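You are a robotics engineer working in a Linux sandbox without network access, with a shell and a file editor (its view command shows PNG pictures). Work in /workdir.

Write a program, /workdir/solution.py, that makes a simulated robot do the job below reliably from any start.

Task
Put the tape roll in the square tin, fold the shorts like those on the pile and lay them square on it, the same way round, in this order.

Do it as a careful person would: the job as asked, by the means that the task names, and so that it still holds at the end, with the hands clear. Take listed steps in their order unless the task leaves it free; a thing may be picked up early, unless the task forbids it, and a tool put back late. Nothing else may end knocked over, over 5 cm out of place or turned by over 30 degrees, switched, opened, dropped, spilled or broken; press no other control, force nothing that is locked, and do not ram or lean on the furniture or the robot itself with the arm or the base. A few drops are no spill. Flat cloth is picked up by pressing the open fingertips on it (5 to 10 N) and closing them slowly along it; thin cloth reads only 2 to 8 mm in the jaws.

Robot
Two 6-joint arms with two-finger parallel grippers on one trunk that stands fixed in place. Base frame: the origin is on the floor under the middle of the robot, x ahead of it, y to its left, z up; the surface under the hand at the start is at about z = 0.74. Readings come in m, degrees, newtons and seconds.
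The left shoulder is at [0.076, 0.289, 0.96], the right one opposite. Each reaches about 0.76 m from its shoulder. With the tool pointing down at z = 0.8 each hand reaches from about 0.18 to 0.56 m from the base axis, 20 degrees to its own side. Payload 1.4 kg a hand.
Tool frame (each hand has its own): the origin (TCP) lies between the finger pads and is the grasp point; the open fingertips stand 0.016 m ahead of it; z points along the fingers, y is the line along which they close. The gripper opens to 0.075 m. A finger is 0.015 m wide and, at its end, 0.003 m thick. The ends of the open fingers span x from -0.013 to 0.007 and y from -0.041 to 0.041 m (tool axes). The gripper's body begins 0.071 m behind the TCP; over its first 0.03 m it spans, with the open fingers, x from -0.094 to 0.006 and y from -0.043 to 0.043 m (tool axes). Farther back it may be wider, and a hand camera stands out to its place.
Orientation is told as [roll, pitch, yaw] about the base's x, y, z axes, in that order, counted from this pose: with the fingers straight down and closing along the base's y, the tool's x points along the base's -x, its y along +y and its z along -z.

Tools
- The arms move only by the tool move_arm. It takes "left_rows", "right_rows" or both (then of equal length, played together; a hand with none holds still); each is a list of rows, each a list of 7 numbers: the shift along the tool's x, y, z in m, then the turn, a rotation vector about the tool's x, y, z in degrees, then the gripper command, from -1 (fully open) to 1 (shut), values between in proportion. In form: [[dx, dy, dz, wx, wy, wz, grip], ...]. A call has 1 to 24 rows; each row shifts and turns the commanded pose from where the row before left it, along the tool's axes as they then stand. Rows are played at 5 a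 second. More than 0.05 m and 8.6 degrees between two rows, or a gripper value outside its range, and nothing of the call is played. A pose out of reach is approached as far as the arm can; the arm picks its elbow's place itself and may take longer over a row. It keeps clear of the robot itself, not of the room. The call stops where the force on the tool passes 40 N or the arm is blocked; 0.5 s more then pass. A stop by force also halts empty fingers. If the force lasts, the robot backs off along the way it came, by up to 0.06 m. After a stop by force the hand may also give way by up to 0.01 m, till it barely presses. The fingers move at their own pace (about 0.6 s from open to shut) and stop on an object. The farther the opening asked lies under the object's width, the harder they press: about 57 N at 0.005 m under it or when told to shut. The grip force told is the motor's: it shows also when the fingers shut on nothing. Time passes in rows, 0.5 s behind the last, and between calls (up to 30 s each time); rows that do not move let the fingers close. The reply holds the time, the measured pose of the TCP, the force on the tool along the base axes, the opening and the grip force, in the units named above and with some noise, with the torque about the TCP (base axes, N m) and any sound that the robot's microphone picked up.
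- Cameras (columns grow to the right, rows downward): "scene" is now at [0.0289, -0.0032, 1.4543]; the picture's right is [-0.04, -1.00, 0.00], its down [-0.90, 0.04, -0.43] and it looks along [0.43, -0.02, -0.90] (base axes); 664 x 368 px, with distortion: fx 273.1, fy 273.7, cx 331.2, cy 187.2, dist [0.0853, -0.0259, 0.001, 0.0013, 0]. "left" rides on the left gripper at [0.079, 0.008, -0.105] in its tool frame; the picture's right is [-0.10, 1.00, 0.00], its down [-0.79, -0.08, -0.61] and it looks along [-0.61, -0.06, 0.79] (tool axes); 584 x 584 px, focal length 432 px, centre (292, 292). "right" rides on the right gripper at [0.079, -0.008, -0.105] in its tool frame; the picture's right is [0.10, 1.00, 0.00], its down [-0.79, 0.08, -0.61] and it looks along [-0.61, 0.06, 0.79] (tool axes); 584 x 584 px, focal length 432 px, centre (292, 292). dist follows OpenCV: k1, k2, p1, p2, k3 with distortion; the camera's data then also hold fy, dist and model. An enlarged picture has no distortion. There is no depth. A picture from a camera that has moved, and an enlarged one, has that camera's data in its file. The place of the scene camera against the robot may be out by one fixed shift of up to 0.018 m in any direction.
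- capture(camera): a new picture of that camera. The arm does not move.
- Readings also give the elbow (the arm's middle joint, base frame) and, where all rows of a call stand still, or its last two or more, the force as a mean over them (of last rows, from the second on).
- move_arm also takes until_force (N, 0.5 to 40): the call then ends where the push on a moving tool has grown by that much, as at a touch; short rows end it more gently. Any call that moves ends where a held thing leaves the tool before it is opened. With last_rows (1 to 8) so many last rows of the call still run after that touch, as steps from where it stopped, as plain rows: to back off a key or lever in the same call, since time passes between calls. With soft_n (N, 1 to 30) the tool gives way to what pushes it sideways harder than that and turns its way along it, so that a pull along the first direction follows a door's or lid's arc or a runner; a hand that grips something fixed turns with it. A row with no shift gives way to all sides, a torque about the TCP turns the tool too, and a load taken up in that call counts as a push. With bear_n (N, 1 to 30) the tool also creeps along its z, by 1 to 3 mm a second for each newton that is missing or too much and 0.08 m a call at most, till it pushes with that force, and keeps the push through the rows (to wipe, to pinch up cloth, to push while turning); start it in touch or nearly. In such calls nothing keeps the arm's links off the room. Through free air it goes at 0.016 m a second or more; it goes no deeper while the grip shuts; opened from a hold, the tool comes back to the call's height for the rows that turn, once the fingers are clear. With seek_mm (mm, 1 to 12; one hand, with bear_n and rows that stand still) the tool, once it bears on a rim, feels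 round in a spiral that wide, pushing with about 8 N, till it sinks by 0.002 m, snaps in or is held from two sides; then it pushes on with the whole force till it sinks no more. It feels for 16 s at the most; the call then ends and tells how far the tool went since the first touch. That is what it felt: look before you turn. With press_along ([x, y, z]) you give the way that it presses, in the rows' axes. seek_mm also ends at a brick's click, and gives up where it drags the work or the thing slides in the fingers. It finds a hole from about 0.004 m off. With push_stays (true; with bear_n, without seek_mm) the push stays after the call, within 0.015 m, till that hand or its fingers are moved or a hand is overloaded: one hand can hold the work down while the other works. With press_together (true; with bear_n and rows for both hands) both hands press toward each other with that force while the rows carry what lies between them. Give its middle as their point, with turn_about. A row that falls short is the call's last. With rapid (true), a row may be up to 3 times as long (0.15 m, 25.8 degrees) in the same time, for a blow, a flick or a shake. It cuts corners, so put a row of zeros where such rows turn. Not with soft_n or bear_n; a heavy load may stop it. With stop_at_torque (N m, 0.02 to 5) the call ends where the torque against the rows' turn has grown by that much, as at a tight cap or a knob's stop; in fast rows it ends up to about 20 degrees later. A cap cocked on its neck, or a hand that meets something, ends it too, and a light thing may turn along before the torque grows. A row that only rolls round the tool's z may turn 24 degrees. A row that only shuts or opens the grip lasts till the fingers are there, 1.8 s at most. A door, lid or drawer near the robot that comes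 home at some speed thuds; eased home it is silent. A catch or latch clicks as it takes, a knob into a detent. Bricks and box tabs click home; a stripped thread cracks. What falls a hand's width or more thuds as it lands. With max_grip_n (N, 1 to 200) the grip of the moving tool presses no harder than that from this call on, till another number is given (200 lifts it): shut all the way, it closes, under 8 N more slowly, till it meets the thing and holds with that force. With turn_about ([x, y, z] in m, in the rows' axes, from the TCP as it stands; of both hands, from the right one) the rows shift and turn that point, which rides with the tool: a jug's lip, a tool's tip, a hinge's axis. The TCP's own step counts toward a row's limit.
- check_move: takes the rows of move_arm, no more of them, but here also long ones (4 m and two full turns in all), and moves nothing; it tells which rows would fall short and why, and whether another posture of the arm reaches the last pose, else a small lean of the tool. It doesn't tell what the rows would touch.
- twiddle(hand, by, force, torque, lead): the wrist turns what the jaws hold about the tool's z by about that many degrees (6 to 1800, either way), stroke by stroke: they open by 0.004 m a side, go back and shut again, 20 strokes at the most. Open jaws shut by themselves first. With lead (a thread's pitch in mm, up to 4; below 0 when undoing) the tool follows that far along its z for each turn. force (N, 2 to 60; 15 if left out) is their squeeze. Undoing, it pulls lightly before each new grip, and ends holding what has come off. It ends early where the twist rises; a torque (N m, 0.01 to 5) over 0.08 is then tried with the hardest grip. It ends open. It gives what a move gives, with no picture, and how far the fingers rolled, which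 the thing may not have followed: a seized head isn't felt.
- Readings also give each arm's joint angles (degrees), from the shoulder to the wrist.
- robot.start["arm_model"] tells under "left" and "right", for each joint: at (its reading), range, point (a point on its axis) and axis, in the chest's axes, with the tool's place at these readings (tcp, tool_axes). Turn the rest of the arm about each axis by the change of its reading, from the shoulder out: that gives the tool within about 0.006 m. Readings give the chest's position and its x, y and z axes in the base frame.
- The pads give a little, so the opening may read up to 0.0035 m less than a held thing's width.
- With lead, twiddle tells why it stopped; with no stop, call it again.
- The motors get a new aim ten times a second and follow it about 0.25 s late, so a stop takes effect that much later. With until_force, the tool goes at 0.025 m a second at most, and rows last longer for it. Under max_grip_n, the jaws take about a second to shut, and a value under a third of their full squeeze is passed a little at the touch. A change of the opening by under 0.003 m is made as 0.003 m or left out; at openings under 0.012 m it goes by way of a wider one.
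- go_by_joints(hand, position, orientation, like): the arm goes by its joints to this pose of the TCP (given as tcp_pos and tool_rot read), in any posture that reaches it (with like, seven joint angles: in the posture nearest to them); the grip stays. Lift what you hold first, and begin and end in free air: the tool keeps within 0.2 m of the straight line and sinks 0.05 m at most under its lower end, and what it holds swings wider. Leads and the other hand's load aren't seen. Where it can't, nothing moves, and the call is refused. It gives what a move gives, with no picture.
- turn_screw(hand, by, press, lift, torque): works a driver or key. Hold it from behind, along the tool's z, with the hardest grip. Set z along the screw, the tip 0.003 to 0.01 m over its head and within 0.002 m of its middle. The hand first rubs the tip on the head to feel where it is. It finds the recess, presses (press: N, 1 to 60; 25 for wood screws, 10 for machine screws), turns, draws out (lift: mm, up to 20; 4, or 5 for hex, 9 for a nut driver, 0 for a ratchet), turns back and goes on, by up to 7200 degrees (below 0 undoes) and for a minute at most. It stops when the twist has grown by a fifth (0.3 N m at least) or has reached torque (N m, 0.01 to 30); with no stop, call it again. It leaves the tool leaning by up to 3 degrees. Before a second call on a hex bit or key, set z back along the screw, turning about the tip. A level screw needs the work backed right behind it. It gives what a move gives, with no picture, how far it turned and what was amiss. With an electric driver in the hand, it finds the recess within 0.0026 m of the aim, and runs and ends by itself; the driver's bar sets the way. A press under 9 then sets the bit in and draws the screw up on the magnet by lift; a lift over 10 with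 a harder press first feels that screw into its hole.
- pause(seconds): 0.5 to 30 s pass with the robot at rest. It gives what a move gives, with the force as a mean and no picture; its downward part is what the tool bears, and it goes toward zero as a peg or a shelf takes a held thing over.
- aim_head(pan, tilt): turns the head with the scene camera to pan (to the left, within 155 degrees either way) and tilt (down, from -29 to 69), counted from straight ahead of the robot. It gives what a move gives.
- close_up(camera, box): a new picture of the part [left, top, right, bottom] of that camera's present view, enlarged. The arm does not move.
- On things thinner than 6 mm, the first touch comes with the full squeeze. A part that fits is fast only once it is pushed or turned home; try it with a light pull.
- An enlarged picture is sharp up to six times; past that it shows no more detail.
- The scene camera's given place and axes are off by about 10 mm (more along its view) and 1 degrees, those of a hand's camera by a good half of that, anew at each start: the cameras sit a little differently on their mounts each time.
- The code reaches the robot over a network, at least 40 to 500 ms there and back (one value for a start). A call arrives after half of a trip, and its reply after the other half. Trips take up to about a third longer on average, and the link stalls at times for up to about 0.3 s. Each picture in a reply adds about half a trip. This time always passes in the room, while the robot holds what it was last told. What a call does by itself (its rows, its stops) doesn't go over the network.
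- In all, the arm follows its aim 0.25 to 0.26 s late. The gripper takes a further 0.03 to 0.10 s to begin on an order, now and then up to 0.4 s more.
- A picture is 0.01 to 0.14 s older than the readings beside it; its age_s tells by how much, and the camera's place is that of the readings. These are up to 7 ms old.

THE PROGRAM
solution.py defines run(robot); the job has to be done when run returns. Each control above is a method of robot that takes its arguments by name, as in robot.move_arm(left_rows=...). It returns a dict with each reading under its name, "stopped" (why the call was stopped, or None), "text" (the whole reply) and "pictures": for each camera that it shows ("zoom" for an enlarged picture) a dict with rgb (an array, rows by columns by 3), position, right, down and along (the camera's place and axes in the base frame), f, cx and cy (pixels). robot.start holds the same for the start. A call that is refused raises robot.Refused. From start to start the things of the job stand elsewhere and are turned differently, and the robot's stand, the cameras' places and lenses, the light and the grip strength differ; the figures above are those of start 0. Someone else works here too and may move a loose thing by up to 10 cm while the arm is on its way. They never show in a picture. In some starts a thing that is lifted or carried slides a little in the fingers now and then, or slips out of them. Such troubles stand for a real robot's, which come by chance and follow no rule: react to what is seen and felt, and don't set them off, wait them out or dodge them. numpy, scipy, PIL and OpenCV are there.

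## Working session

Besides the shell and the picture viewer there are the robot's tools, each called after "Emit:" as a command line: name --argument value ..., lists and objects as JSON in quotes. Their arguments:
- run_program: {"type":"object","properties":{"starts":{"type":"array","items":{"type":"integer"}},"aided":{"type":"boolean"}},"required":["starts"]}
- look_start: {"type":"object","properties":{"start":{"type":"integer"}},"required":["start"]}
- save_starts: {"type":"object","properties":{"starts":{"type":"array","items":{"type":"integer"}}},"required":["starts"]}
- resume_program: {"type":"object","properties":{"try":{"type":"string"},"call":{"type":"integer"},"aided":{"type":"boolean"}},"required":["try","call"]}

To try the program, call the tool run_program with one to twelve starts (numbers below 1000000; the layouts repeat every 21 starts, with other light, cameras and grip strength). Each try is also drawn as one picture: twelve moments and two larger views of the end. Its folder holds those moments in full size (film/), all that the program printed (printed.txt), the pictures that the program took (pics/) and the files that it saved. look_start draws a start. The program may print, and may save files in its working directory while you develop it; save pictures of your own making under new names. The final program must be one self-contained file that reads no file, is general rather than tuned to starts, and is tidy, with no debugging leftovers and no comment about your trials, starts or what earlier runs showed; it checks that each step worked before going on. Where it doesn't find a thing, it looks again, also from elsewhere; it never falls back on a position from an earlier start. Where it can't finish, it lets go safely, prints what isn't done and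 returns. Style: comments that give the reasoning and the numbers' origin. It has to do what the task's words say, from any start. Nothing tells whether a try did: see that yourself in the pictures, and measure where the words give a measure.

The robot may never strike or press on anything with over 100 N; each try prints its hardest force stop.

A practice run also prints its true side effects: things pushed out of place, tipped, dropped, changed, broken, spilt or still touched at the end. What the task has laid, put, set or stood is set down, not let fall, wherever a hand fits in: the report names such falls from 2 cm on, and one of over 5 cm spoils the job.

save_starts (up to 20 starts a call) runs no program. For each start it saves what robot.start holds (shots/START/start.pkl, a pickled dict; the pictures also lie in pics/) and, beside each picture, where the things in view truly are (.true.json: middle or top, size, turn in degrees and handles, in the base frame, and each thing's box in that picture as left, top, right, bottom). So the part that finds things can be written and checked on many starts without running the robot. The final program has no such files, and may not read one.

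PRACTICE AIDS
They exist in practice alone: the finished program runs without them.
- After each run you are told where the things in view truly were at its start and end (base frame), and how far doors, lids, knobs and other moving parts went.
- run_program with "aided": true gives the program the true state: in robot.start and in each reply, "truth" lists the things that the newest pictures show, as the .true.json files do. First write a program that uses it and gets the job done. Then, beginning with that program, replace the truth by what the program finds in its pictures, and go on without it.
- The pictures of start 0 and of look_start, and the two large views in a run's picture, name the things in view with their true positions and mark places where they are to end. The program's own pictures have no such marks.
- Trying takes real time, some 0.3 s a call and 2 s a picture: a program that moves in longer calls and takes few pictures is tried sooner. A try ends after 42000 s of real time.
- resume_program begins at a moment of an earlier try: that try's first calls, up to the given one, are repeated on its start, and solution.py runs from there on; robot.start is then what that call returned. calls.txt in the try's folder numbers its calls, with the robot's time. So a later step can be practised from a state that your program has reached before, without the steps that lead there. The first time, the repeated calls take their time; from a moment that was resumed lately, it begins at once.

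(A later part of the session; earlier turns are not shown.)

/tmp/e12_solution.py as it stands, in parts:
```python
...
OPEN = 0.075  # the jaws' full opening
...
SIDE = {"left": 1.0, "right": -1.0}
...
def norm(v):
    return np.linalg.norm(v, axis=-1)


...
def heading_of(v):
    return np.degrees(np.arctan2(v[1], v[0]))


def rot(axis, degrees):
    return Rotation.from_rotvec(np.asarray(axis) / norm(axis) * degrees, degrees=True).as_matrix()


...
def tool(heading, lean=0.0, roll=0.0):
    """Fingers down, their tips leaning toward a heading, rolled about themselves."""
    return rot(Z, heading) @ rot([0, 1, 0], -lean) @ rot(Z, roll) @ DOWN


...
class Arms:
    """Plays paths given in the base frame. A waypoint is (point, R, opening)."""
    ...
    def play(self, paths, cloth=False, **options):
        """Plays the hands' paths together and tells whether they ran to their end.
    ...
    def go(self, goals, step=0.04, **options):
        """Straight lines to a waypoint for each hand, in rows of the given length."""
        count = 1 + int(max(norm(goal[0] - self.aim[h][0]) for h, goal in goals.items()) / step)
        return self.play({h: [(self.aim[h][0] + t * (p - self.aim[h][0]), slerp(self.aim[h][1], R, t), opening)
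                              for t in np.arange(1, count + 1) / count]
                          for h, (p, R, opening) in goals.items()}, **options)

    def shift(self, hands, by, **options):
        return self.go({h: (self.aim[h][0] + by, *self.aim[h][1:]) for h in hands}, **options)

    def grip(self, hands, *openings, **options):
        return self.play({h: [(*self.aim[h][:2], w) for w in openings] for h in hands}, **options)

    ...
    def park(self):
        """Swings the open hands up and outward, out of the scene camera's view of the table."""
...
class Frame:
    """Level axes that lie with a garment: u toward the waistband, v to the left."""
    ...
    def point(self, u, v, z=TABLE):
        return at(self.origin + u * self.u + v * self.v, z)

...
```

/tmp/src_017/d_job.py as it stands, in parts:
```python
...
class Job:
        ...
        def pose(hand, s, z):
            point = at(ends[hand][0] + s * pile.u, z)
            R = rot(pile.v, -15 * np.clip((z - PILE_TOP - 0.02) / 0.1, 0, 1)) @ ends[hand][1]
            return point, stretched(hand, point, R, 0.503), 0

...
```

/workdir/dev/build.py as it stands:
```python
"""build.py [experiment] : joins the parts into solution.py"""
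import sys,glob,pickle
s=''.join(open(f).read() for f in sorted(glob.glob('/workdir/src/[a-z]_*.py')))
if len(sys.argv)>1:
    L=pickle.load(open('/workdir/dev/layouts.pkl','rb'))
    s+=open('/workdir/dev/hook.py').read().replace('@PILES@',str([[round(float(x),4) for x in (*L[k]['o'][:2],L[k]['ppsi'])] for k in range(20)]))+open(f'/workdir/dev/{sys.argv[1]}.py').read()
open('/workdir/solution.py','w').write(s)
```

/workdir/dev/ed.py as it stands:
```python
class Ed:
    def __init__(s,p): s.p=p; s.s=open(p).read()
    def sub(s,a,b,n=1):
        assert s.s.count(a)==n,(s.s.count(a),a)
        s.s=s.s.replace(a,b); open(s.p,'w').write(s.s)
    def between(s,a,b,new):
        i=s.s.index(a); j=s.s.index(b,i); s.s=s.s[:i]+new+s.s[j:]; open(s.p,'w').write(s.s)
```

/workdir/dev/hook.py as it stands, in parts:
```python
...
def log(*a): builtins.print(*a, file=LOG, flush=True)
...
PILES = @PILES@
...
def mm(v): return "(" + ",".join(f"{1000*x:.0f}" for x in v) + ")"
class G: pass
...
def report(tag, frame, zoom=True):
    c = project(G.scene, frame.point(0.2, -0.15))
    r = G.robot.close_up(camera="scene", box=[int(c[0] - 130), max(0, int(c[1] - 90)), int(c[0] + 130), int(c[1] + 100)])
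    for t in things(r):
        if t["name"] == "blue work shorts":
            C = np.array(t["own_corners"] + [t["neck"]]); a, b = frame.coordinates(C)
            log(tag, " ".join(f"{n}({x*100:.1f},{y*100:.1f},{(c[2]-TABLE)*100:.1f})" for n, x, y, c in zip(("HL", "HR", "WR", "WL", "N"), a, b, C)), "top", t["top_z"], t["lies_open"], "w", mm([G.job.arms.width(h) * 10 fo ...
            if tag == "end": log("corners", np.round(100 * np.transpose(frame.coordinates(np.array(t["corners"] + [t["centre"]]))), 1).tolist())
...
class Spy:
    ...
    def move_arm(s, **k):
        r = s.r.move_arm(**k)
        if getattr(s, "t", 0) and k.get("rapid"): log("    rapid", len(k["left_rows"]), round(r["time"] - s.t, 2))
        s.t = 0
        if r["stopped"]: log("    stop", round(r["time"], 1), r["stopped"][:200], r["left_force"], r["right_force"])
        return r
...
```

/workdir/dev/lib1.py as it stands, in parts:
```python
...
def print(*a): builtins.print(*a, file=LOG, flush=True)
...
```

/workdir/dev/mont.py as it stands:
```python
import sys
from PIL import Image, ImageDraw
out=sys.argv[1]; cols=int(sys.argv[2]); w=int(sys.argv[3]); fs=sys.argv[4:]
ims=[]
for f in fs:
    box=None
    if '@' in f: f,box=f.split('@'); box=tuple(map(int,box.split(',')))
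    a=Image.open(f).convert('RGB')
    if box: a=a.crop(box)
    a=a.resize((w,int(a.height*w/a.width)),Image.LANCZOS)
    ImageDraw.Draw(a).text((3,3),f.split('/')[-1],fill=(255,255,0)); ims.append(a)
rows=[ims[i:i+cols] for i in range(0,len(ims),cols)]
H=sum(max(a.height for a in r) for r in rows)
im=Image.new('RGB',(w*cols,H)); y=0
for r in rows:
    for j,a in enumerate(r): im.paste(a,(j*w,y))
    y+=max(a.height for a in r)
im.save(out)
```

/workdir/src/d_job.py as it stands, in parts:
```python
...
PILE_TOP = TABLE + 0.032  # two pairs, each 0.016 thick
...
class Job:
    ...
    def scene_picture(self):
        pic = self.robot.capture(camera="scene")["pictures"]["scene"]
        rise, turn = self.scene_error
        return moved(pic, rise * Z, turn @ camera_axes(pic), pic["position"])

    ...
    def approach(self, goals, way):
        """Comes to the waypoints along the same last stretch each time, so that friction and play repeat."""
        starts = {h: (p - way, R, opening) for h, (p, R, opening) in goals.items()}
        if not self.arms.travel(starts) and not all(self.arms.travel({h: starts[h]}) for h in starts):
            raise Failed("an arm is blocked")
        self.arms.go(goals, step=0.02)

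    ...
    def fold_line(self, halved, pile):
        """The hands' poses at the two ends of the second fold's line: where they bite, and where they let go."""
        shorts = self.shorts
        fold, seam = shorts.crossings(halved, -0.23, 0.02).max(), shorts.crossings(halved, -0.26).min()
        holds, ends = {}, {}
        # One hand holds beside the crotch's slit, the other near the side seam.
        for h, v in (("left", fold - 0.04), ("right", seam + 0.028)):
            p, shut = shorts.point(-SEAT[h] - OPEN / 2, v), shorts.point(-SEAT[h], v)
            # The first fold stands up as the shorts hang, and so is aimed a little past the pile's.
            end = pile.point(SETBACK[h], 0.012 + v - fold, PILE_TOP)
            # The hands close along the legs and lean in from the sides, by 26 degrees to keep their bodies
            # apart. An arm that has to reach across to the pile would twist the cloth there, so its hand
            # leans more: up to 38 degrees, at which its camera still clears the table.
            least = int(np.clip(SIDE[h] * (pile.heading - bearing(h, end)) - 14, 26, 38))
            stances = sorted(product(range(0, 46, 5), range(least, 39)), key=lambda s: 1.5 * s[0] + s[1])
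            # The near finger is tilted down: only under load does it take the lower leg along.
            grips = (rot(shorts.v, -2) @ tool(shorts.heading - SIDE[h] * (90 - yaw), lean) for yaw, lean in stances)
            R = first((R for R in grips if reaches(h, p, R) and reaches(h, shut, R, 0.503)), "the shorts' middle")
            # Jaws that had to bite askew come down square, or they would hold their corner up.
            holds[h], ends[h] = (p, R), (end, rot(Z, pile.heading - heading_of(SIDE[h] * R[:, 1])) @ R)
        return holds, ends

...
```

View /workdir/m0.png

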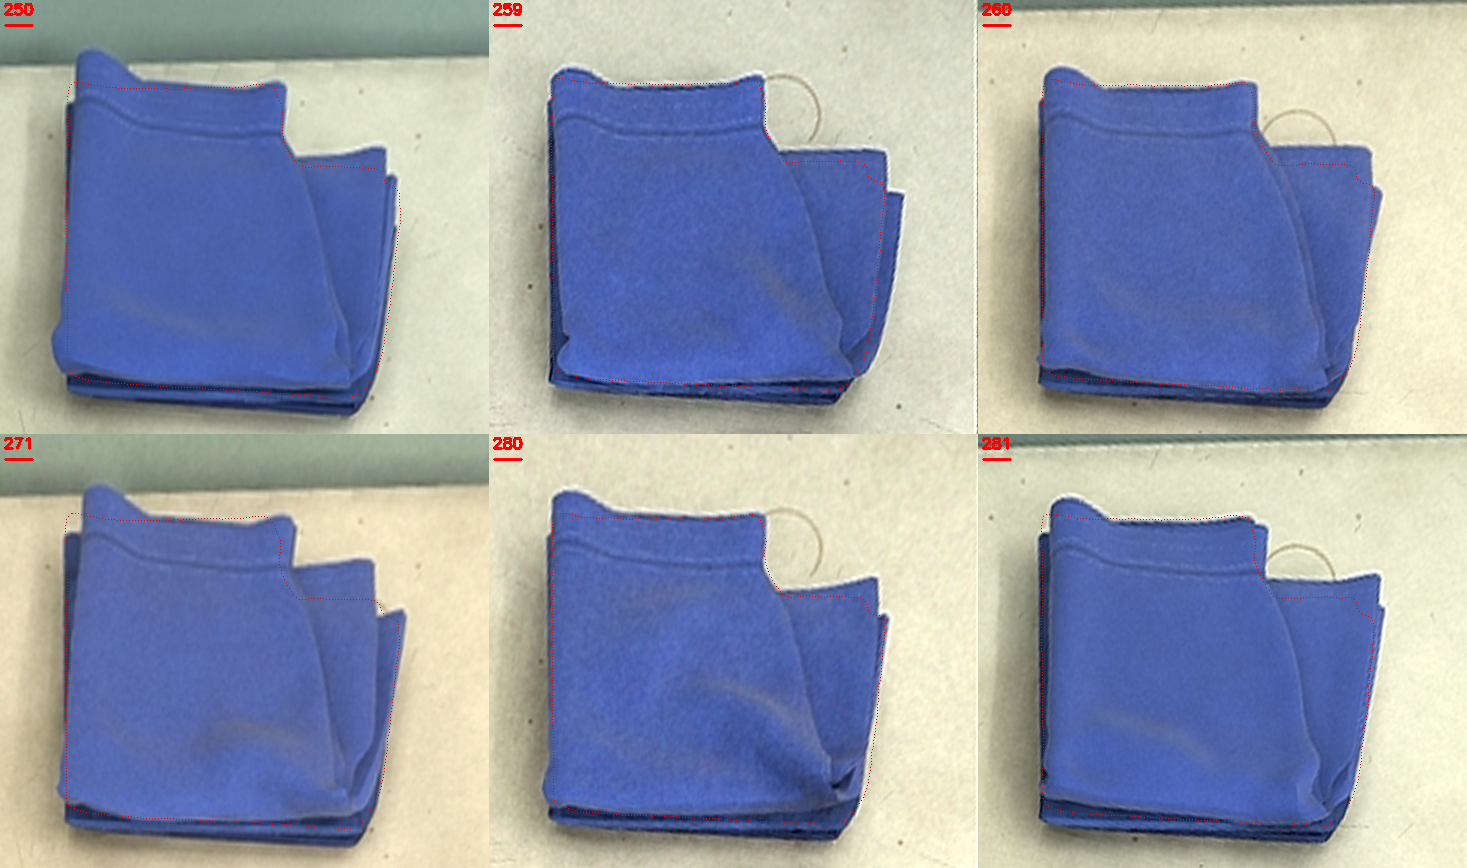

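```bash
cd /workdir && grep -il 'pat\b\|smooth' dev/e*.py old/*/d_job.py | head; tail -3 runs/060_start280/calls.txt; tail -1 runs/060_start271/calls.txt; tail -1 runs/059_start195/calls.txt; cat > dev/e16.py <<'E'

K = 7
def run(robot):
    J = Job.__new__(Job); J.robot = Spy(robot); J.arms = A = Arms(J.robot); G.job = J; G.robot = robot
    x, y, a = PILES[K]; pile = Frame(None, np.array([x, y, 0]), a)
    G.scene = robot.capture(camera="scene")["pictures"]["scene"]
    def look():
        p = pile.point(-0.05, -0.30, PILE_TOP + 0.0)
        J.approach({"right": (p, tool(pile.heading + 35, 50), OPEN)}, -0.06 * Z); robot.capture(camera="right")
        A.shift(["right"], 0.07 * Z)
    report("end", pile); look()
    R = tool(pile.heading + 10, 55)
    p = pile.point(0.05, -0.225, PILE_TOP + 0.06)
    A.go({"right": (p, R, 0.03)})
    A.shift(["right"], -0.055 * Z, step=0.01); robot.capture(camera="right"); log(mm(A.pose("right")[0] - p), A.reply["right_force"])
    A.shift(["right"], 0.06 * Z, step=0.015)
    look(); A.park(); report("end", pile)
E
python dev/build.py e16
```

```text
dev/e9.py
old/src_022/d_job.py
old/src_022b/d_job.py
old/src_023/d_job.py
old/src_029/d_job.py
old/src_031/d_job.py
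old/src_034/d_job.py
old/src_037/d_job.py
old/src_038/d_job.py
92 132.6 s move_arm
93 132.7 s close_up
94 132.9 s capture
95 135.5 s capture
97 143.5 s capture
```

Emit:
resume_program --try "060_start280" --call 94 --aided true

```text
start 280: the program crashed; ended at 136 s after 4 calls; force stops 1, the hardest at 40 N; side effects: none; picture: runs/061_start280/film.png
truly, at the start (base frame, m): tape roll middle [0.437, -0.116, 0.749], turned -74.0 degrees; tin top [0.491, -0.24, 0.744], turned -80.0 degrees; blue work shorts middle [0.512, 0.333, 0.743], its own corners (two of the hem, then the upper outer ends) [[0.22, 0.602, 0.747], [0.334, -0.022, 0.746], [0.785, 0.181, 0.747], [0.713, 0.568, 0.751]], the middle of its top edge [0.749, 0.376, 0.742], 100% lying open; square tin middle [0.491, -0.24, 0.755], turned -80.0 degrees
truly, at the end (base frame, m): tape roll middle [0.49, -0.246, 0.753], turned -76.0 degrees; tin top [0.491, -0.24, 0.744], turned -80.0 degrees; blue work shorts middle [0.706, -0.109, 0.782], its own corners (two of the hem, then the upper outer ends) [[0.792, -0.275, 0.774], [0.821, -0.255, 0.786], [0.87, -0.145, 0.775], [0.85, -0.146, 0.79]], the middle of its top edge [0.835, 0.045, 0.789], 31% lying open; square tin middle [0.491, -0.24, 0.755], turned -80.0 degrees; folded work shorts middle [0.726, -0.134, 0.764], turned -79.0 degrees; folded work shorts middle [0.721, -0.148, 0.748], turned -82.0 degrees
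Traceback (most recent call last):
  File "solution.py", line 1237, in run
    report("end", pile); look()
                         ~~~~^^
  File "solution.py", line 1235, in look
    J.approach({"right": (p, tool(pile.heading + 35, 50), OPEN)}, -0.06 * Z); robot.capture(camera="right")
    ~~~~~~~~~~^^^^^^^^^^^^^^^^^^^^^^^^^^^^^^^^^^^^^^^^^^^^^^^^^^^^^^^^^^^^^^
  File "solution.py", line 756, in approach
    if not self.arms.travel(starts) and not all(self.arms.travel({h: starts[h]}) for h in starts):
           ~~~~~~~~~~~~~~~~^^^^^^^^
  File "solution.py", line 280, in travel
    return self.play(paths, rapid=True)
           ~~~~~~~~~^^^^^^^^^^^^^^^^^^^
  File "solution.py", line 1191, in g
    r = f(self, *a, **k); after(self, r, *a, **k); return r
  File "solution.py", line 233, in play
    self.reply = self.robot.move_arm(**{h + "_rows": [s[h][0] for _, s in batch] for h in paths}, **options)
                 ~~~~~~~~~~~~~~~~~~~^^^^^^^^^^^^^^^^^^^^^^^^^^^^^^^^^^^^^^^^^^^^^^^^^^^^^^^^^^^^^^^^^^^^^^^^
  File "solution.py", line 1211, in move_arm
    if getattr(s, "t", 0) and k.get("rapid"): log("    rapid", len(k["left_rows"]), round(r["time"] - s.t, 2))
                                                                   ~^^^^^^^^^^^^^
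KeyError: 'left_rows'
```

```bash
cd /workdir && d=$(ls -d runs/*_start280 | tail -1); cut -c1-160 $d/log.txt; python dev/mont.py m0.png 3 520 $d/pics/*right.png
```

```text
end HL(16.6,-29.7,3.4) HR(19.8,-28.3,4.6) WR(26.7,-18.4,3.5) WL(24.8,-18.2,5.0) N(26.9,0.9,4.9) top 0.822 0.31 w (750,750)
corners [[0.0, 1.3], [-0.2, -26.0], [19.8, -28.3], [26.9, 0.9], [11.3, -11.8]]Traceback (most recent call last):
  File "/workdir/dev/mont.py", line 8, in <module>
    a=Image.open(f).convert('RGB')
      ~~~~~~~~~~^^^
    fp = builtins.open(filename, "rb")
FileNotFoundError: [Errno 2] No such file or directory: 'runs/061_start280/pics/*right.png'
```

View /workdir/m0.png

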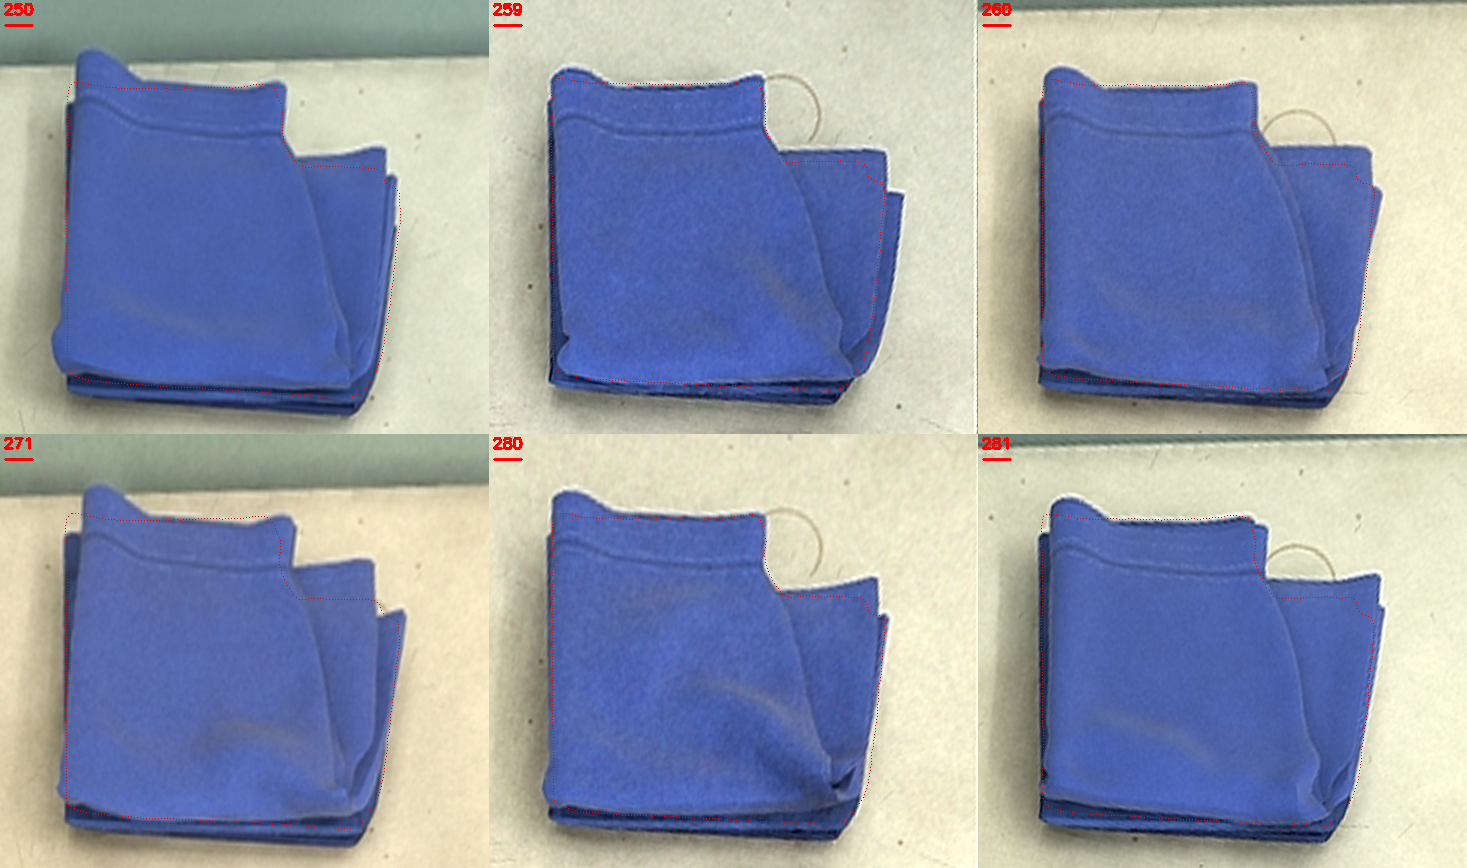

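```bash
cd /workdir && sed -i 's/len(k\["left_rows"\])/len(k["right_rows"])/' dev/hook.py && python dev/build.py e16
```

```text
(no output)
```

Emit:
resume_program --try "060_start280" --call 94 --aided true

```text
start 280: the program ran to its end; ended at 150 s after 17 calls; force stops 0; side effects: none; picture: runs/062_start280/film.png
truly, at the start (base frame, m): tape roll middle [0.437, -0.116, 0.749], turned -74.0 degrees; tin top [0.491, -0.24, 0.744], turned -80.0 degrees; blue work shorts middle [0.512, 0.333, 0.743], its own corners (two of the hem, then the upper outer ends) [[0.22, 0.602, 0.747], [0.334, -0.022, 0.746], [0.785, 0.181, 0.747], [0.713, 0.568, 0.751]], the middle of its top edge [0.749, 0.376, 0.742], 100% lying open; square tin middle [0.491, -0.24, 0.755], turned -80.0 degrees
truly, at the end (base frame, m): tape roll middle [0.49, -0.246, 0.753], turned -76.0 degrees; tin top [0.491, -0.24, 0.744], turned -80.0 degrees; blue work shorts middle [0.706, -0.109, 0.782], its own corners (two of the hem, then the upper outer ends) [[0.792, -0.275, 0.774], [0.821, -0.255, 0.786], [0.87, -0.145, 0.775], [0.85, -0.146, 0.79]], the middle of its top edge [0.835, 0.045, 0.789], 31% lying open
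```

```bash
cd /workdir && rm m0.png; d=$(ls -d runs/*_start280 | tail -1); cut -c1-160 $d/log.txt; python dev/mont.py m0.png 3 520 $d/pics/*right.png
```

```text
end HL(16.6,-29.7,3.4) HR(19.8,-28.3,4.6) WR(26.7,-18.4,3.5) WL(24.8,-18.2,5.0) N(26.9,0.9,4.9) top 0.822 0.31 w (750,750)
corners [[0.0, 1.3], [-0.2, -26.0], [19.8, -28.3], [26.9, 0.9], [11.3, -11.8]]
    rapid 7 2.3
(7,-7,-44) [-1.7, 0.7, 2.2]
end HL(16.6,-29.7,3.4) HR(19.8,-28.3,4.6) WR(26.7,-18.4,3.5) WL(24.8,-18.2,5.0) N(26.9,0.9,4.9) top 0.821 0.31 w (750,750)
corners [[0.0, 1.3], [-0.2, -26.1], [19.8, -28.3], [26.9, 0.9], [11.3, -11.8]]
```

View /workdir/m0.png

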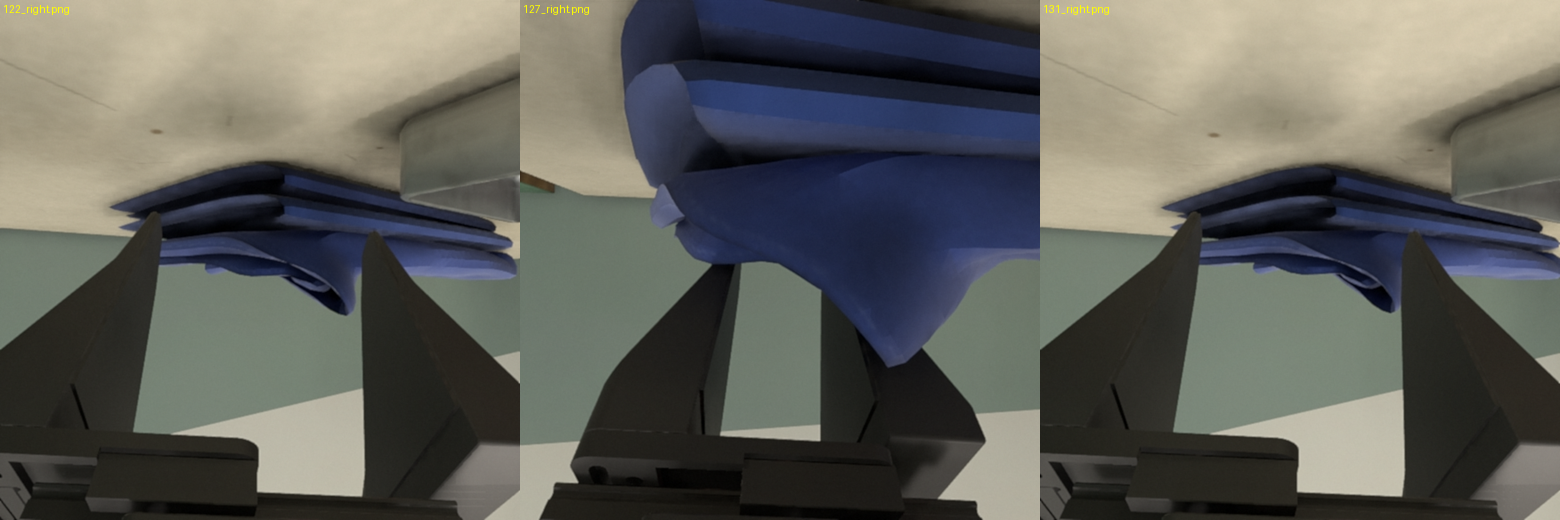

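```bash
cd /workdir && for d in 060_start280 060_start271 040_start280 043_start280 059_start195 060_start259 059_start279 059_start180; do echo $d $(( $(tail -1 runs/$d/calls.txt | cut -d' ' -f1) - 5 )); done; cat > dev/e17.py <<'E'

V = 1
def run(robot):
    J = Job.__new__(Job); J.robot = Spy(robot); J.arms = A = Arms(J.robot); G.job = J; G.robot = robot
    K = int(np.argmin([norm(A.pose("left")[0][:2] - np.array(q[:2]) - [0.015, -0.028]) + abs(heading_of(A.pose("left")[0] - A.pose("right")[0]) - 90 - q[2]) * 0.003 for q in PILES]))
    x, y, a = PILES[K]; pile = Frame(None, np.array([x, y, 0]), a)
    G.scene = robot.capture(camera="scene")["pictures"]["scene"]
    robot.capture(camera="right")
    A.grip(SIDE, 0.025); robot.capture(camera="right")
    low = dict(A.aim)
    if V == 1: ways = [(0.01, 0), (0.02, 0), (0.03, 0), (0.045, 0)], [(0.06, 0.02), (0.07, 0.07)]
    if V == 0: ways = [(0.01, 0.01), (0.024, 0.024)], [(0.04, 0.04), (0.07, 0.07)]
    if V == 2: ways = [(0.01, 0), (0.02, -0.005), (0.03, -0.01), (0.045, -0.017)], [(0.06, -0.02), (0.07, 0.02), (0.07, 0.07)]
    for w in ways:
        A.play({h: [(p + z * Z - s * R[:, 2], R, o) for s, z in w] for h, (p, R, o) in low.items()}, cloth=True); robot.capture(camera="right")
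    A.park(); report("end", pile)
    print(V, K, open("log.txt").read().split("end")[-1])
E
python dev/build.py e17
```

```text
060_start280 89
060_start271 90
040_start280 88
043_start280 88
059_start195 92
060_start259 91
059_start279 87
059_start180 85
```

Emit:
resume_program --try "060_start280" --call 89 --aided true

```text
start 280: the program ran to its end; ended at 136 s after 11 calls; force stops 1, the hardest at 40 N; side effects: none; picture: runs/063_start280/film.png
truly, at the start (base frame, m): tape roll middle [0.437, -0.116, 0.749], turned -74.0 degrees; tin top [0.491, -0.24, 0.744], turned -80.0 degrees; blue work shorts middle [0.512, 0.333, 0.743], its own corners (two of the hem, then the upper outer ends) [[0.22, 0.602, 0.747], [0.334, -0.022, 0.746], [0.785, 0.181, 0.747], [0.713, 0.568, 0.751]], the middle of its top edge [0.749, 0.376, 0.742], 100% lying open; square tin middle [0.491, -0.24, 0.755], turned -80.0 degrees
truly, at the end (base frame, m): tape roll middle [0.49, -0.246, 0.753], turned -76.0 degrees; tin top [0.491, -0.24, 0.744], turned -80.0 degrees; blue work shorts middle [0.706, -0.109, 0.782], its own corners (two of the hem, then the upper outer ends) [[0.792, -0.275, 0.774], [0.821, -0.255, 0.786], [0.87, -0.145, 0.775], [0.85, -0.146, 0.79]], the middle of its top edge [0.835, 0.045, 0.789], 31% lying open
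1 7  HL(16.6,-29.7,3.4) HR(19.8,-28.3,4.6) WR(26.7,-18.4,3.5) WL(24.8,-18.2,5.0) N(26.9,0.9,4.9) top 0.821 0.31 w (750,750)
corners [[0.0, 1.3], [-0.2, -26.1], [19.8, -28.3], [26.9, 0.9], [11.3, -11.8]]
```

```bash
cd /workdir && sed -i 's/^V = .*/V = 0/' dev/e17.py; python dev/build.py e17
```

```text
(no output)
```

Emit:
resume_program --try "060_start280" --call 89 --aided true

```text
start 280: the program ran to its end; ended at 135 s after 11 calls; force stops 0; side effects: none; picture: runs/064_start280/film.png
truly, at the start (base frame, m): tape roll middle [0.437, -0.116, 0.749], turned -74.0 degrees; tin top [0.491, -0.24, 0.744], turned -80.0 degrees; blue work shorts middle [0.512, 0.333, 0.743], its own corners (two of the hem, then the upper outer ends) [[0.22, 0.602, 0.747], [0.334, -0.022, 0.746], [0.785, 0.181, 0.747], [0.713, 0.568, 0.751]], the middle of its top edge [0.749, 0.376, 0.742], 100% lying open; square tin middle [0.491, -0.24, 0.755], turned -80.0 degrees
truly, at the end (base frame, m): tape roll middle [0.49, -0.246, 0.753], turned -76.0 degrees; tin top [0.491, -0.24, 0.744], turned -80.0 degrees; blue work shorts middle [0.706, -0.109, 0.782], its own corners (two of the hem, then the upper outer ends) [[0.792, -0.275, 0.774], [0.821, -0.255, 0.786], [0.87, -0.145, 0.775], [0.85, -0.146, 0.79]], the middle of its top edge [0.835, 0.045, 0.789], 31% lying open
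0 7  HL(16.6,-29.7,3.4) HR(19.8,-28.3,4.6) WR(26.7,-18.4,3.5) WL(24.8,-18.2,5.0) N(26.9,0.9,4.9) top 0.822 0.31 w (750,750)
corners [[0.0, 1.3], [-0.2, -26.0], [19.8, -28.3], [26.9, 0.9], [11.3, -11.8]]
```

```bash
cd /workdir && rm m0.png; python dev/mont.py m0.png 4 340 $(for d in $(ls -d runs/*_start280 | tail -2); do ls $d/pics/*right.png; done)
```

```text
(no output)
```

View /workdir/m0.png

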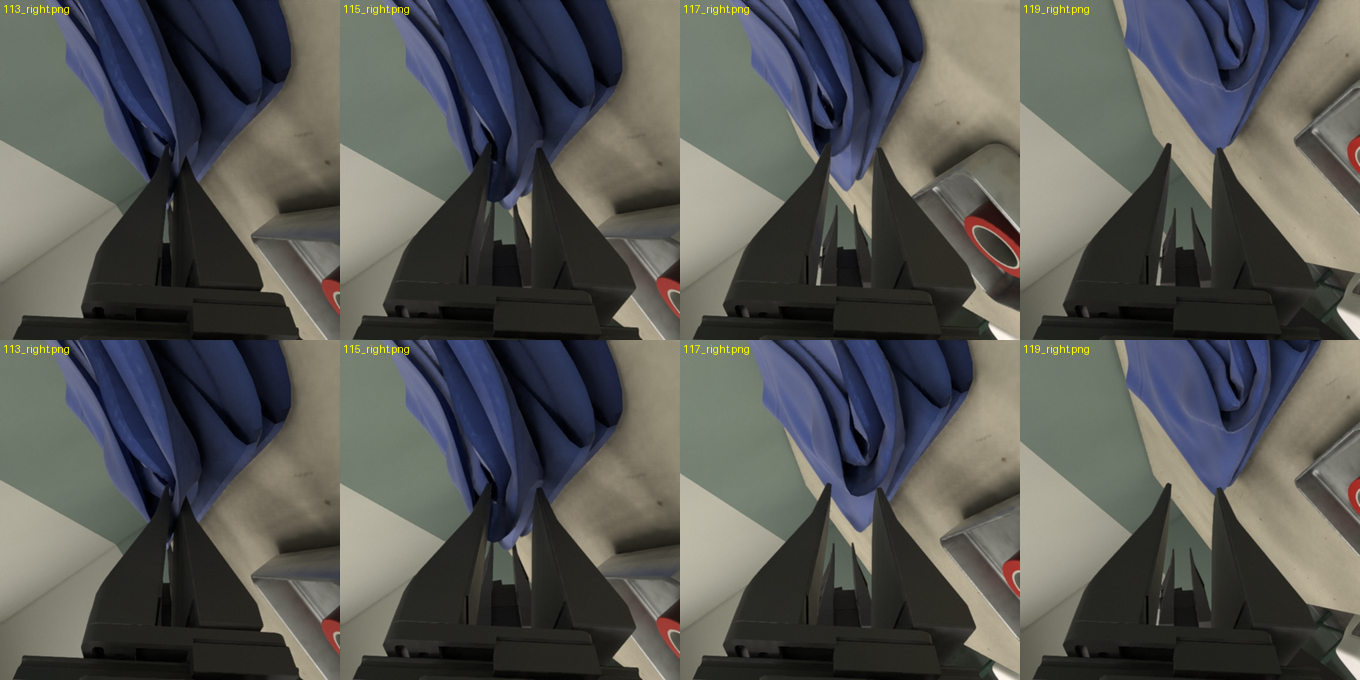

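```bash
cd /workdir && python - <<'E'
s=open('dev/e17.py').read()
s=s.replace('''    robot.capture(camera="right")
    A.grip(''','''    if V == 3: A.shift(SIDE, 0.018 * pile.u, step=0.006, cloth=True)
    A.grip(''').replace('if V == 0:','if V in (0, 3, 4):').replace('''    A.park(); rep''','''    if V == 4:
        A.play({h: [(p + a * pile.u + z * Z, R, 0) for a, z in ((0.01, 0.06), (0.03, 0.05), (0.03, 0.02), (0.03, 0), (0.02, -0.003), (0.01, -0.003), (0, -0.003), (-0.01, -0.003), (-0.02, -0.003), (-0.025, 0.01), (-0.025, 0.04), (-0.03, 0.08))] for h, (p, R, o) in low.items() if h == "right"}, cloth=True)
    A.park(); rep''').replace('V = 0','V = 3')
open('dev/e17.py','w').write(s)
E
python dev/build.py e17
```

```text
(no output)
```

Emit:
resume_program --try "060_start280" --call 89 --aided true

```text
start 280: the program ran to its end; ended at 141 s after 11 calls; force stops 0; side effects: none; picture: runs/065_start280/film.png
truly, at the start (base frame, m): tape roll middle [0.437, -0.116, 0.749], turned -74.0 degrees; tin top [0.491, -0.24, 0.744], turned -80.0 degrees; blue work shorts middle [0.512, 0.333, 0.743], its own corners (two of the hem, then the upper outer ends) [[0.22, 0.602, 0.747], [0.334, -0.022, 0.746], [0.785, 0.181, 0.747], [0.713, 0.568, 0.751]], the middle of its top edge [0.749, 0.376, 0.742], 100% lying open; square tin middle [0.491, -0.24, 0.755], turned -80.0 degrees
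truly, at the end (base frame, m): tape roll middle [0.49, -0.246, 0.753], turned -76.0 degrees; tin top [0.491, -0.24, 0.744], turned -80.0 degrees; blue work shorts middle [0.707, -0.109, 0.782], its own corners (two of the hem, then the upper outer ends) [[0.792, -0.275, 0.774], [0.822, -0.255, 0.785], [0.87, -0.145, 0.775], [0.85, -0.146, 0.79]], the middle of its top edge [0.835, 0.045, 0.789], 31% lying open
3 7  HL(16.6,-29.7,3.4) HR(19.9,-28.3,4.5) WR(26.7,-18.4,3.5) WL(24.8,-18.2,5.0) N(26.9,0.9,4.9) top 0.829 0.31 w (750,750)
corners [[0.2, 1.4], [-0.0, -26.3], [19.9, -28.3], [26.9, 0.9], [11.4, -11.8]]
```

```bash
cd /workdir && sed -i 's/^V = .*/V = 4/' dev/e17.py; python dev/build.py e17
```

```text
(no output)
```

Emit:
resume_program --try "060_start280" --call 89 --aided true

```text
start 280: the program ran to its end; ended at 139 s after 11 calls; force stops 0; side effects: none; picture: runs/066_start280/film.png
truly, at the start (base frame, m): tape roll middle [0.437, -0.116, 0.749], turned -74.0 degrees; tin top [0.491, -0.24, 0.744], turned -80.0 degrees; blue work shorts middle [0.512, 0.333, 0.743], its own corners (two of the hem, then the upper outer ends) [[0.22, 0.602, 0.747], [0.334, -0.022, 0.746], [0.785, 0.181, 0.747], [0.713, 0.568, 0.751]], the middle of its top edge [0.749, 0.376, 0.742], 100% lying open; square tin middle [0.491, -0.24, 0.755], turned -80.0 degrees
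truly, at the end (base frame, m): tape roll middle [0.49, -0.246, 0.753], turned -76.0 degrees; tin top [0.491, -0.24, 0.744], turned -80.0 degrees; blue work shorts middle [0.705, -0.11, 0.782], its own corners (two of the hem, then the upper outer ends) [[0.792, -0.275, 0.774], [0.819, -0.256, 0.787], [0.869, -0.146, 0.775], [0.848, -0.149, 0.79]], the middle of its top edge [0.835, 0.043, 0.791], 32% lying open
4 7  HL(16.6,-29.7,3.4) HR(19.6,-28.4,4.7) WR(26.6,-18.5,3.5) WL(24.5,-18.4,5.0) N(26.9,0.7,5.1) top 0.812 0.32 w (750,750)
corners [[0.0, 1.3], [-0.5, -26.0], [19.6, -28.4], [26.9, 0.7], [11.2, -11.9]]
```

```bash
cd /workdir && grep -B2 -A2 None runs/060*/log.txt | cut -c1-120; python - <<'E'
exec(open('dev/ed.py').read())
e=Ed('src/d_job.py')
e.sub('''            # The near finger is tilted down: only under load does it take the lower leg along.
            grips = (rot(shorts.v, -2) @ tool(shorts.heading - SIDE[h] * (90 - yaw), lean) for yaw, lean in stances)
''','''            # The near finger is tilted down: only under load does it take the lower leg along.
            # A hand that is turned askew to reach its place tips that way by itself as it presses.
            grips = (rot(shorts.v, yaw / 10 - 2) @ tool(shorts.heading - SIDE[h] * (90 - yaw), lean)
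                     for yaw, lean in stances)
''')
E
python dev/build.py e6
```

```text
runs/060_start259/log.txt-    re (7,5,-1)
runs/060_start259/log.txt-at l (72,-27,37)
runs/060_start259/log.txt:    re None
runs/060_start259/log.txt-at r (54,-226,34)
runs/060_start259/log.txt-    re (0,3,-1)
--
runs/060_start260/log.txt-    re (7,5,-0)
runs/060_start260/log.txt-at l (75,-26,37)
runs/060_start260/log.txt:    re None
runs/060_start260/log.txt-at r (55,-225,35)
runs/060_start260/log.txt-    re (-2,2,-1)
```

Emit:
run_program --starts '[280,281,271,259,260,250]' --aided true

```text
start 280: the program ran to its end; ended at 91 s after 63 calls; force stops 0; side effects: none; picture: runs/067_start280/film.png
truly, at the start (base frame, m): tape roll middle [0.437, -0.116, 0.749], turned -74.0 degrees; tin top [0.491, -0.24, 0.744], turned -80.0 degrees; blue work shorts middle [0.512, 0.333, 0.743], its own corners (two of the hem, then the upper outer ends) [[0.22, 0.602, 0.747], [0.334, -0.022, 0.746], [0.785, 0.181, 0.747], [0.713, 0.568, 0.751]], the middle of its top edge [0.749, 0.376, 0.742], 100% lying open; square tin middle [0.491, -0.24, 0.755], turned -80.0 degrees
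truly, at the end (base frame, m): tape roll middle [0.49, -0.244, 0.753], turned -76.0 degrees; tin top [0.491, -0.24, 0.744], turned -80.0 degrees; blue work shorts middle [0.532, 0.198, 0.746], its own corners (two of the hem, then the upper outer ends) [[0.333, -0.008, 0.759], [0.337, -0.022, 0.742], [0.781, 0.184, 0.746], [0.773, 0.198, 0.755]], the middle of its top edge [0.745, 0.374, 0.754], 51% lying open
Not done: fold the shorts across and lay them square on the pile. Reason: the shorts' middle is out of reach

start 281: the program ran to its end; ended at 93 s after 66 calls; force stops 0; side effects: none; picture: runs/067_start281/film.png
truly, at the start (base frame, m): tape roll middle [0.397, -0.056, 0.749], turned 12.0 degrees; tin top [0.491, -0.241, 0.744], turned -76.0 degrees; blue work shorts middle [0.477, 0.333, 0.743], its own corners (two of the hem, then the upper outer ends) [[0.171, 0.584, 0.747], [0.322, -0.032, 0.746], [0.759, 0.198, 0.747], [0.665, 0.579, 0.751]], the middle of its top edge [0.712, 0.39, 0.742], 100% lying open; square tin middle [0.491, -0.241, 0.755], turned -76.0 degrees
truly, at the end (base frame, m): tape roll middle [0.494, -0.243, 0.753], turned -21.0 degrees; tin top [0.491, -0.241, 0.744], turned -76.0 degrees; blue work shorts middle [0.506, 0.2, 0.746], its own corners (two of the hem, then the upper outer ends) [[0.319, -0.016, 0.759], [0.324, -0.032, 0.742], [0.756, 0.199, 0.745], [0.745, 0.216, 0.756]], the middle of its top edge [0.707, 0.389, 0.752], 52% lying open
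Not done: fold the shorts across and lay them square on the pile. Reason: the shorts' middle is out of reach

start 271: the program ran to its end; ended at 138 s after 94 calls; force stops 0; side effects: none; picture: runs/067_start271/film.png
truly, at the start (base frame, m): tape roll middle [0.459, -0.12, 0.749], turned 123.0 degrees; tin top [0.455, -0.255, 0.744], turned -85.0 degrees; blue work shorts middle [0.532, 0.313, 0.743], its own corners (two of the hem, then the upper outer ends) [[0.268, 0.609, 0.747], [0.321, -0.023, 0.746], [0.789, 0.135, 0.747], [0.756, 0.527, 0.751]], the middle of its top edge [0.773, 0.333, 0.742], 100% lying open; square tin middle [0.455, -0.255, 0.755], turned -85.0 degrees
truly, at the end (base frame, m): tape roll middle [0.455, -0.261, 0.753], turned 135.0 degrees; tin top [0.455, -0.255, 0.744], turned -85.0 degrees; blue work shorts middle [0.764, -0.087, 0.782], its own corners (two of the hem, then the upper outer ends) [[0.841, -0.253, 0.774], [0.871, -0.234, 0.776], [0.918, -0.147, 0.776], [0.896, -0.147, 0.793]], the middle of its top edge [0.91, 0.044, 0.791], 31% lying open

start 259: the program ran to its end; ended at 131 s after 95 calls; force stops 0; side effects: none; picture: runs/067_start259/film.png
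truly, at the start (base frame, m): tape roll middle [0.437, -0.116, 0.749], turned -74.0 degrees; tin top [0.491, -0.24, 0.744], turned -80.0 degrees; blue work shorts middle [0.512, 0.333, 0.743], its own corners (two of the hem, then the upper outer ends) [[0.22, 0.602, 0.747], [0.334, -0.022, 0.746], [0.785, 0.181, 0.747], [0.713, 0.568, 0.751]], the middle of its top edge [0.749, 0.376, 0.742], 100% lying open; square tin middle [0.491, -0.24, 0.755], turned -80.0 degrees
truly, at the end (base frame, m): tape roll middle [0.496, -0.252, 0.753], turned -104.0 degrees; tin top [0.491, -0.24, 0.744], turned -80.0 degrees; blue work shorts middle [0.711, -0.117, 0.781], its own corners (two of the hem, then the upper outer ends) [[0.776, -0.29, 0.76], [0.813, -0.281, 0.785], [0.881, -0.141, 0.775], [0.858, -0.139, 0.791]], the middle of its top edge [0.835, 0.047, 0.787], 33% lying open

start 260: the program ran to its end; ended at 145 s after 92 calls; force stops 0; side effects: none; picture: runs/067_start260/film.png
truly, at the start (base frame, m): tape roll middle [0.397, -0.056, 0.749], turned 12.0 degrees; blue work shorts middle [0.477, 0.333, 0.743], its own corners (two of the hem, then the upper outer ends) [[0.171, 0.584, 0.747], [0.322, -0.032, 0.746], [0.759, 0.198, 0.747], [0.665, 0.579, 0.751]], the middle of its top edge [0.712, 0.39, 0.742], 100% lying open; square tin middle [0.491, -0.241, 0.755], turned -76.0 degrees
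truly, at the end (base frame, m): tape roll middle [0.491, -0.245, 0.753], turned -24.0 degrees; tin top [0.491, -0.241, 0.744], turned -76.0 degrees; blue work shorts middle [0.728, -0.067, 0.782], its own corners (two of the hem, then the upper outer ends) [[0.811, -0.236, 0.772], [0.838, -0.219, 0.784], [0.898, -0.09, 0.777], [0.878, -0.088, 0.794]], the middle of its top edge [0.85, 0.097, 0.787], 32% lying open

start 250: the program ran to its end; ended at 132 s after 96 calls; force stops 0; side effects: none; picture: runs/067_start250/film.png
truly, at the start (base frame, m): tape roll middle [0.459, -0.12, 0.749], turned 123.0 degrees; tin top [0.455, -0.255, 0.744], turned -85.0 degrees; blue work shorts middle [0.532, 0.313, 0.743], its own corners (two of the hem, then the upper outer ends) [[0.268, 0.609, 0.747], [0.321, -0.023, 0.746], [0.789, 0.135, 0.747], [0.756, 0.527, 0.751]], the middle of its top edge [0.773, 0.333, 0.742], 100% lying open; square tin middle [0.455, -0.255, 0.755], turned -85.0 degrees
truly, at the end (base frame, m): tape roll middle [0.457, -0.26, 0.753], turned 129.0 degrees; tin top [0.455, -0.255, 0.744], turned -85.0 degrees; blue work shorts middle [0.764, -0.094, 0.781], its own corners (two of the hem, then the upper outer ends) [[0.829, -0.258, 0.773], [0.867, -0.26, 0.778], [0.914, -0.164, 0.774], [0.893, -0.15, 0.798]], the middle of its top edge [0.91, 0.033, 0.782], 32% lying open
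```

```bash
cd /workdir && for d in runs/060* runs/067*; do echo $d $(grep -c 'None' $d/log.txt) $(grep -h 'pinch.* r w' $d/log.txt | sed 's/.* r w=/w=/') $(grep ^notch $d/log.txt | cut -c1-10) $(grep -E '^end' $d/log.txt | cut -c5-122) $(grep corners $d/log.txt | cut -c9-70); done
```

```text
runs/060_start250 0 w=6.2 d=(3,7,-7) r=[3 9 1] notch 21.5 HL(17.5,-29.8,3.3) HR(20.0,-28.6,4.2) WR(26.1,-19.8,3.6) WL(24.4,-19.4,5.1) N(26.9,-0.6,5.1) top 0.8 0.32 w (750,746) [[-0.1, 0.7], [-1.9, -25.4], [20.0, -28.6], [26.9, -0.6], [11.
runs/060_start259 1 w=4.9 d=(0,7,-11) r=[ 2 10 1] notch 20.2 HL(15.9,-31.0,2.6) HR(19.9,-29.9,3.6) WR(26.8,-18.3,3.5) WL(25.2,-17.9,5.2) N(25.7,1.1,4.8) top 0.808 0.32 w (750,747) [[25.7, 1.1], [-0.3, -0.2], [-0.5, -27.2], [19.9, -29.9], [11.
runs/060_start260 1 w=6.5 d=(6,11,-2) r=[2 8 1] notch 23.7 HL(16.8,-31.0,3.4) HR(20.7,-29.9,3.4) WR(26.7,-19.5,3.5) WL(24.7,-18.2,5.2) N(26.1,0.3,4.4) top 0.803 0.32 w (745,749) [[1.2, 0.8], [-1.7, -25.1], [20.7, -29.9], [26.1, 0.3], [11.6,
runs/060_start271 0 w=4.3 d=(8,8,-7) r=[3 8 1] notch 22.4 HL(16.8,-30.6,3.3) HR(22.3,-27.8,3.6) WR(25.5,-20.7,3.7) WL(23.7,-19.8,5.5) N(26.6,-1.3,4.8) top 0.814 0.32 w (747,750 [[0.5, 1.0], [-1.5, -25.2], [22.3, -27.8], [26.6, -1.3], [11.1
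runs/060_start280 0 w=3.7 d=(-3,12,-2) r=[1 6 1] notch 15.5 HL(16.6,-29.7,3.4) HR(19.8,-28.3,4.6) WR(26.7,-18.4,3.5) WL(24.8,-18.2,5.0) N(26.9,0.9,4.9) top 0.822 0.31 w (750,750) [[0.0, 1.3], [-0.2, -26.0], [19.8, -28.3], [26.9, 0.9], [11.3,
runs/060_start281 0 w=6.8 d=(-1,9,-11) r=[1 9 1] notch 32.2 HL(18.0,-31.0,3.5) HR(20.5,-30.3,4.4) WR(26.6,-19.2,3.5) WL(23.9,-19.7,5.2) N(26.2,-0.5,5.2) top 0.802 0.31 w (747,744 [[0.8, 0.1], [-1.6, -24.9], [20.5, -30.3], [26.4, -0.5], [11.7
runs/067_start250 0 w=4.0 d=(6,10,-7) r=[3 8 1] notch 48.7 HL(17.0,-30.0,3.3) HR(20.8,-30.4,3.8) WR(26.1,-21.1,3.4) WL(24.0,-19.5,5.8) N(26.8,-1.4,4.2) top 0.81 0.32 w (749,750) [[1.0, 0.6], [-2.2, -24.6], [20.8, -30.4], [26.8, -1.4], [11.5
runs/067_start259 0 w=4.6 d=(0,1,-12) r=[ 1 10 1] notch 14.8 HL(14.8,-30.9,2.0) HR(18.6,-30.7,4.5) WR(27.9,-18.3,3.5) WL(25.7,-17.6,5.1) N(27.0,1.1,4.7) top 0.804 0.33 w (745,750) [[27.0, 1.1], [1.7, 1.6], [-1.6, -26.8], [18.6, -30.7], [11.7,
runs/067_start260 0 w=4.7 d=(-4,2,-11) r=[ 1 10 1] notch 14.2 HL(16.0,-31.1,3.2) HR(19.0,-30.0,4.4) WR(27.7,-18.8,3.7) WL(25.8,-18.1,5.4) N(27.2,0.5,4.7) top 0.81 0.32 w (749,749) [[1.2, 0.7], [-0.9, -26.9], [19.0, -30.0], [27.2, 0.5], [11.6,
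runs/067_start271 0 w=4.0 d=(11,6,-9) r=[3 7 1] notch 31.2 HL(18.3,-29.5,3.4) HR(21.4,-27.8,3.6) WR(26.6,-19.4,3.6) WL(24.4,-19.3,5.3) N(26.8,-0.3,5.1) top 0.817 0.31 w (750,750 [[-0.0, 0.6], [-0.7, -25.4], [21.4, -27.8], [26.8, -0.3], [11.
runs/067_start280 0
runs/067_start281 0
```

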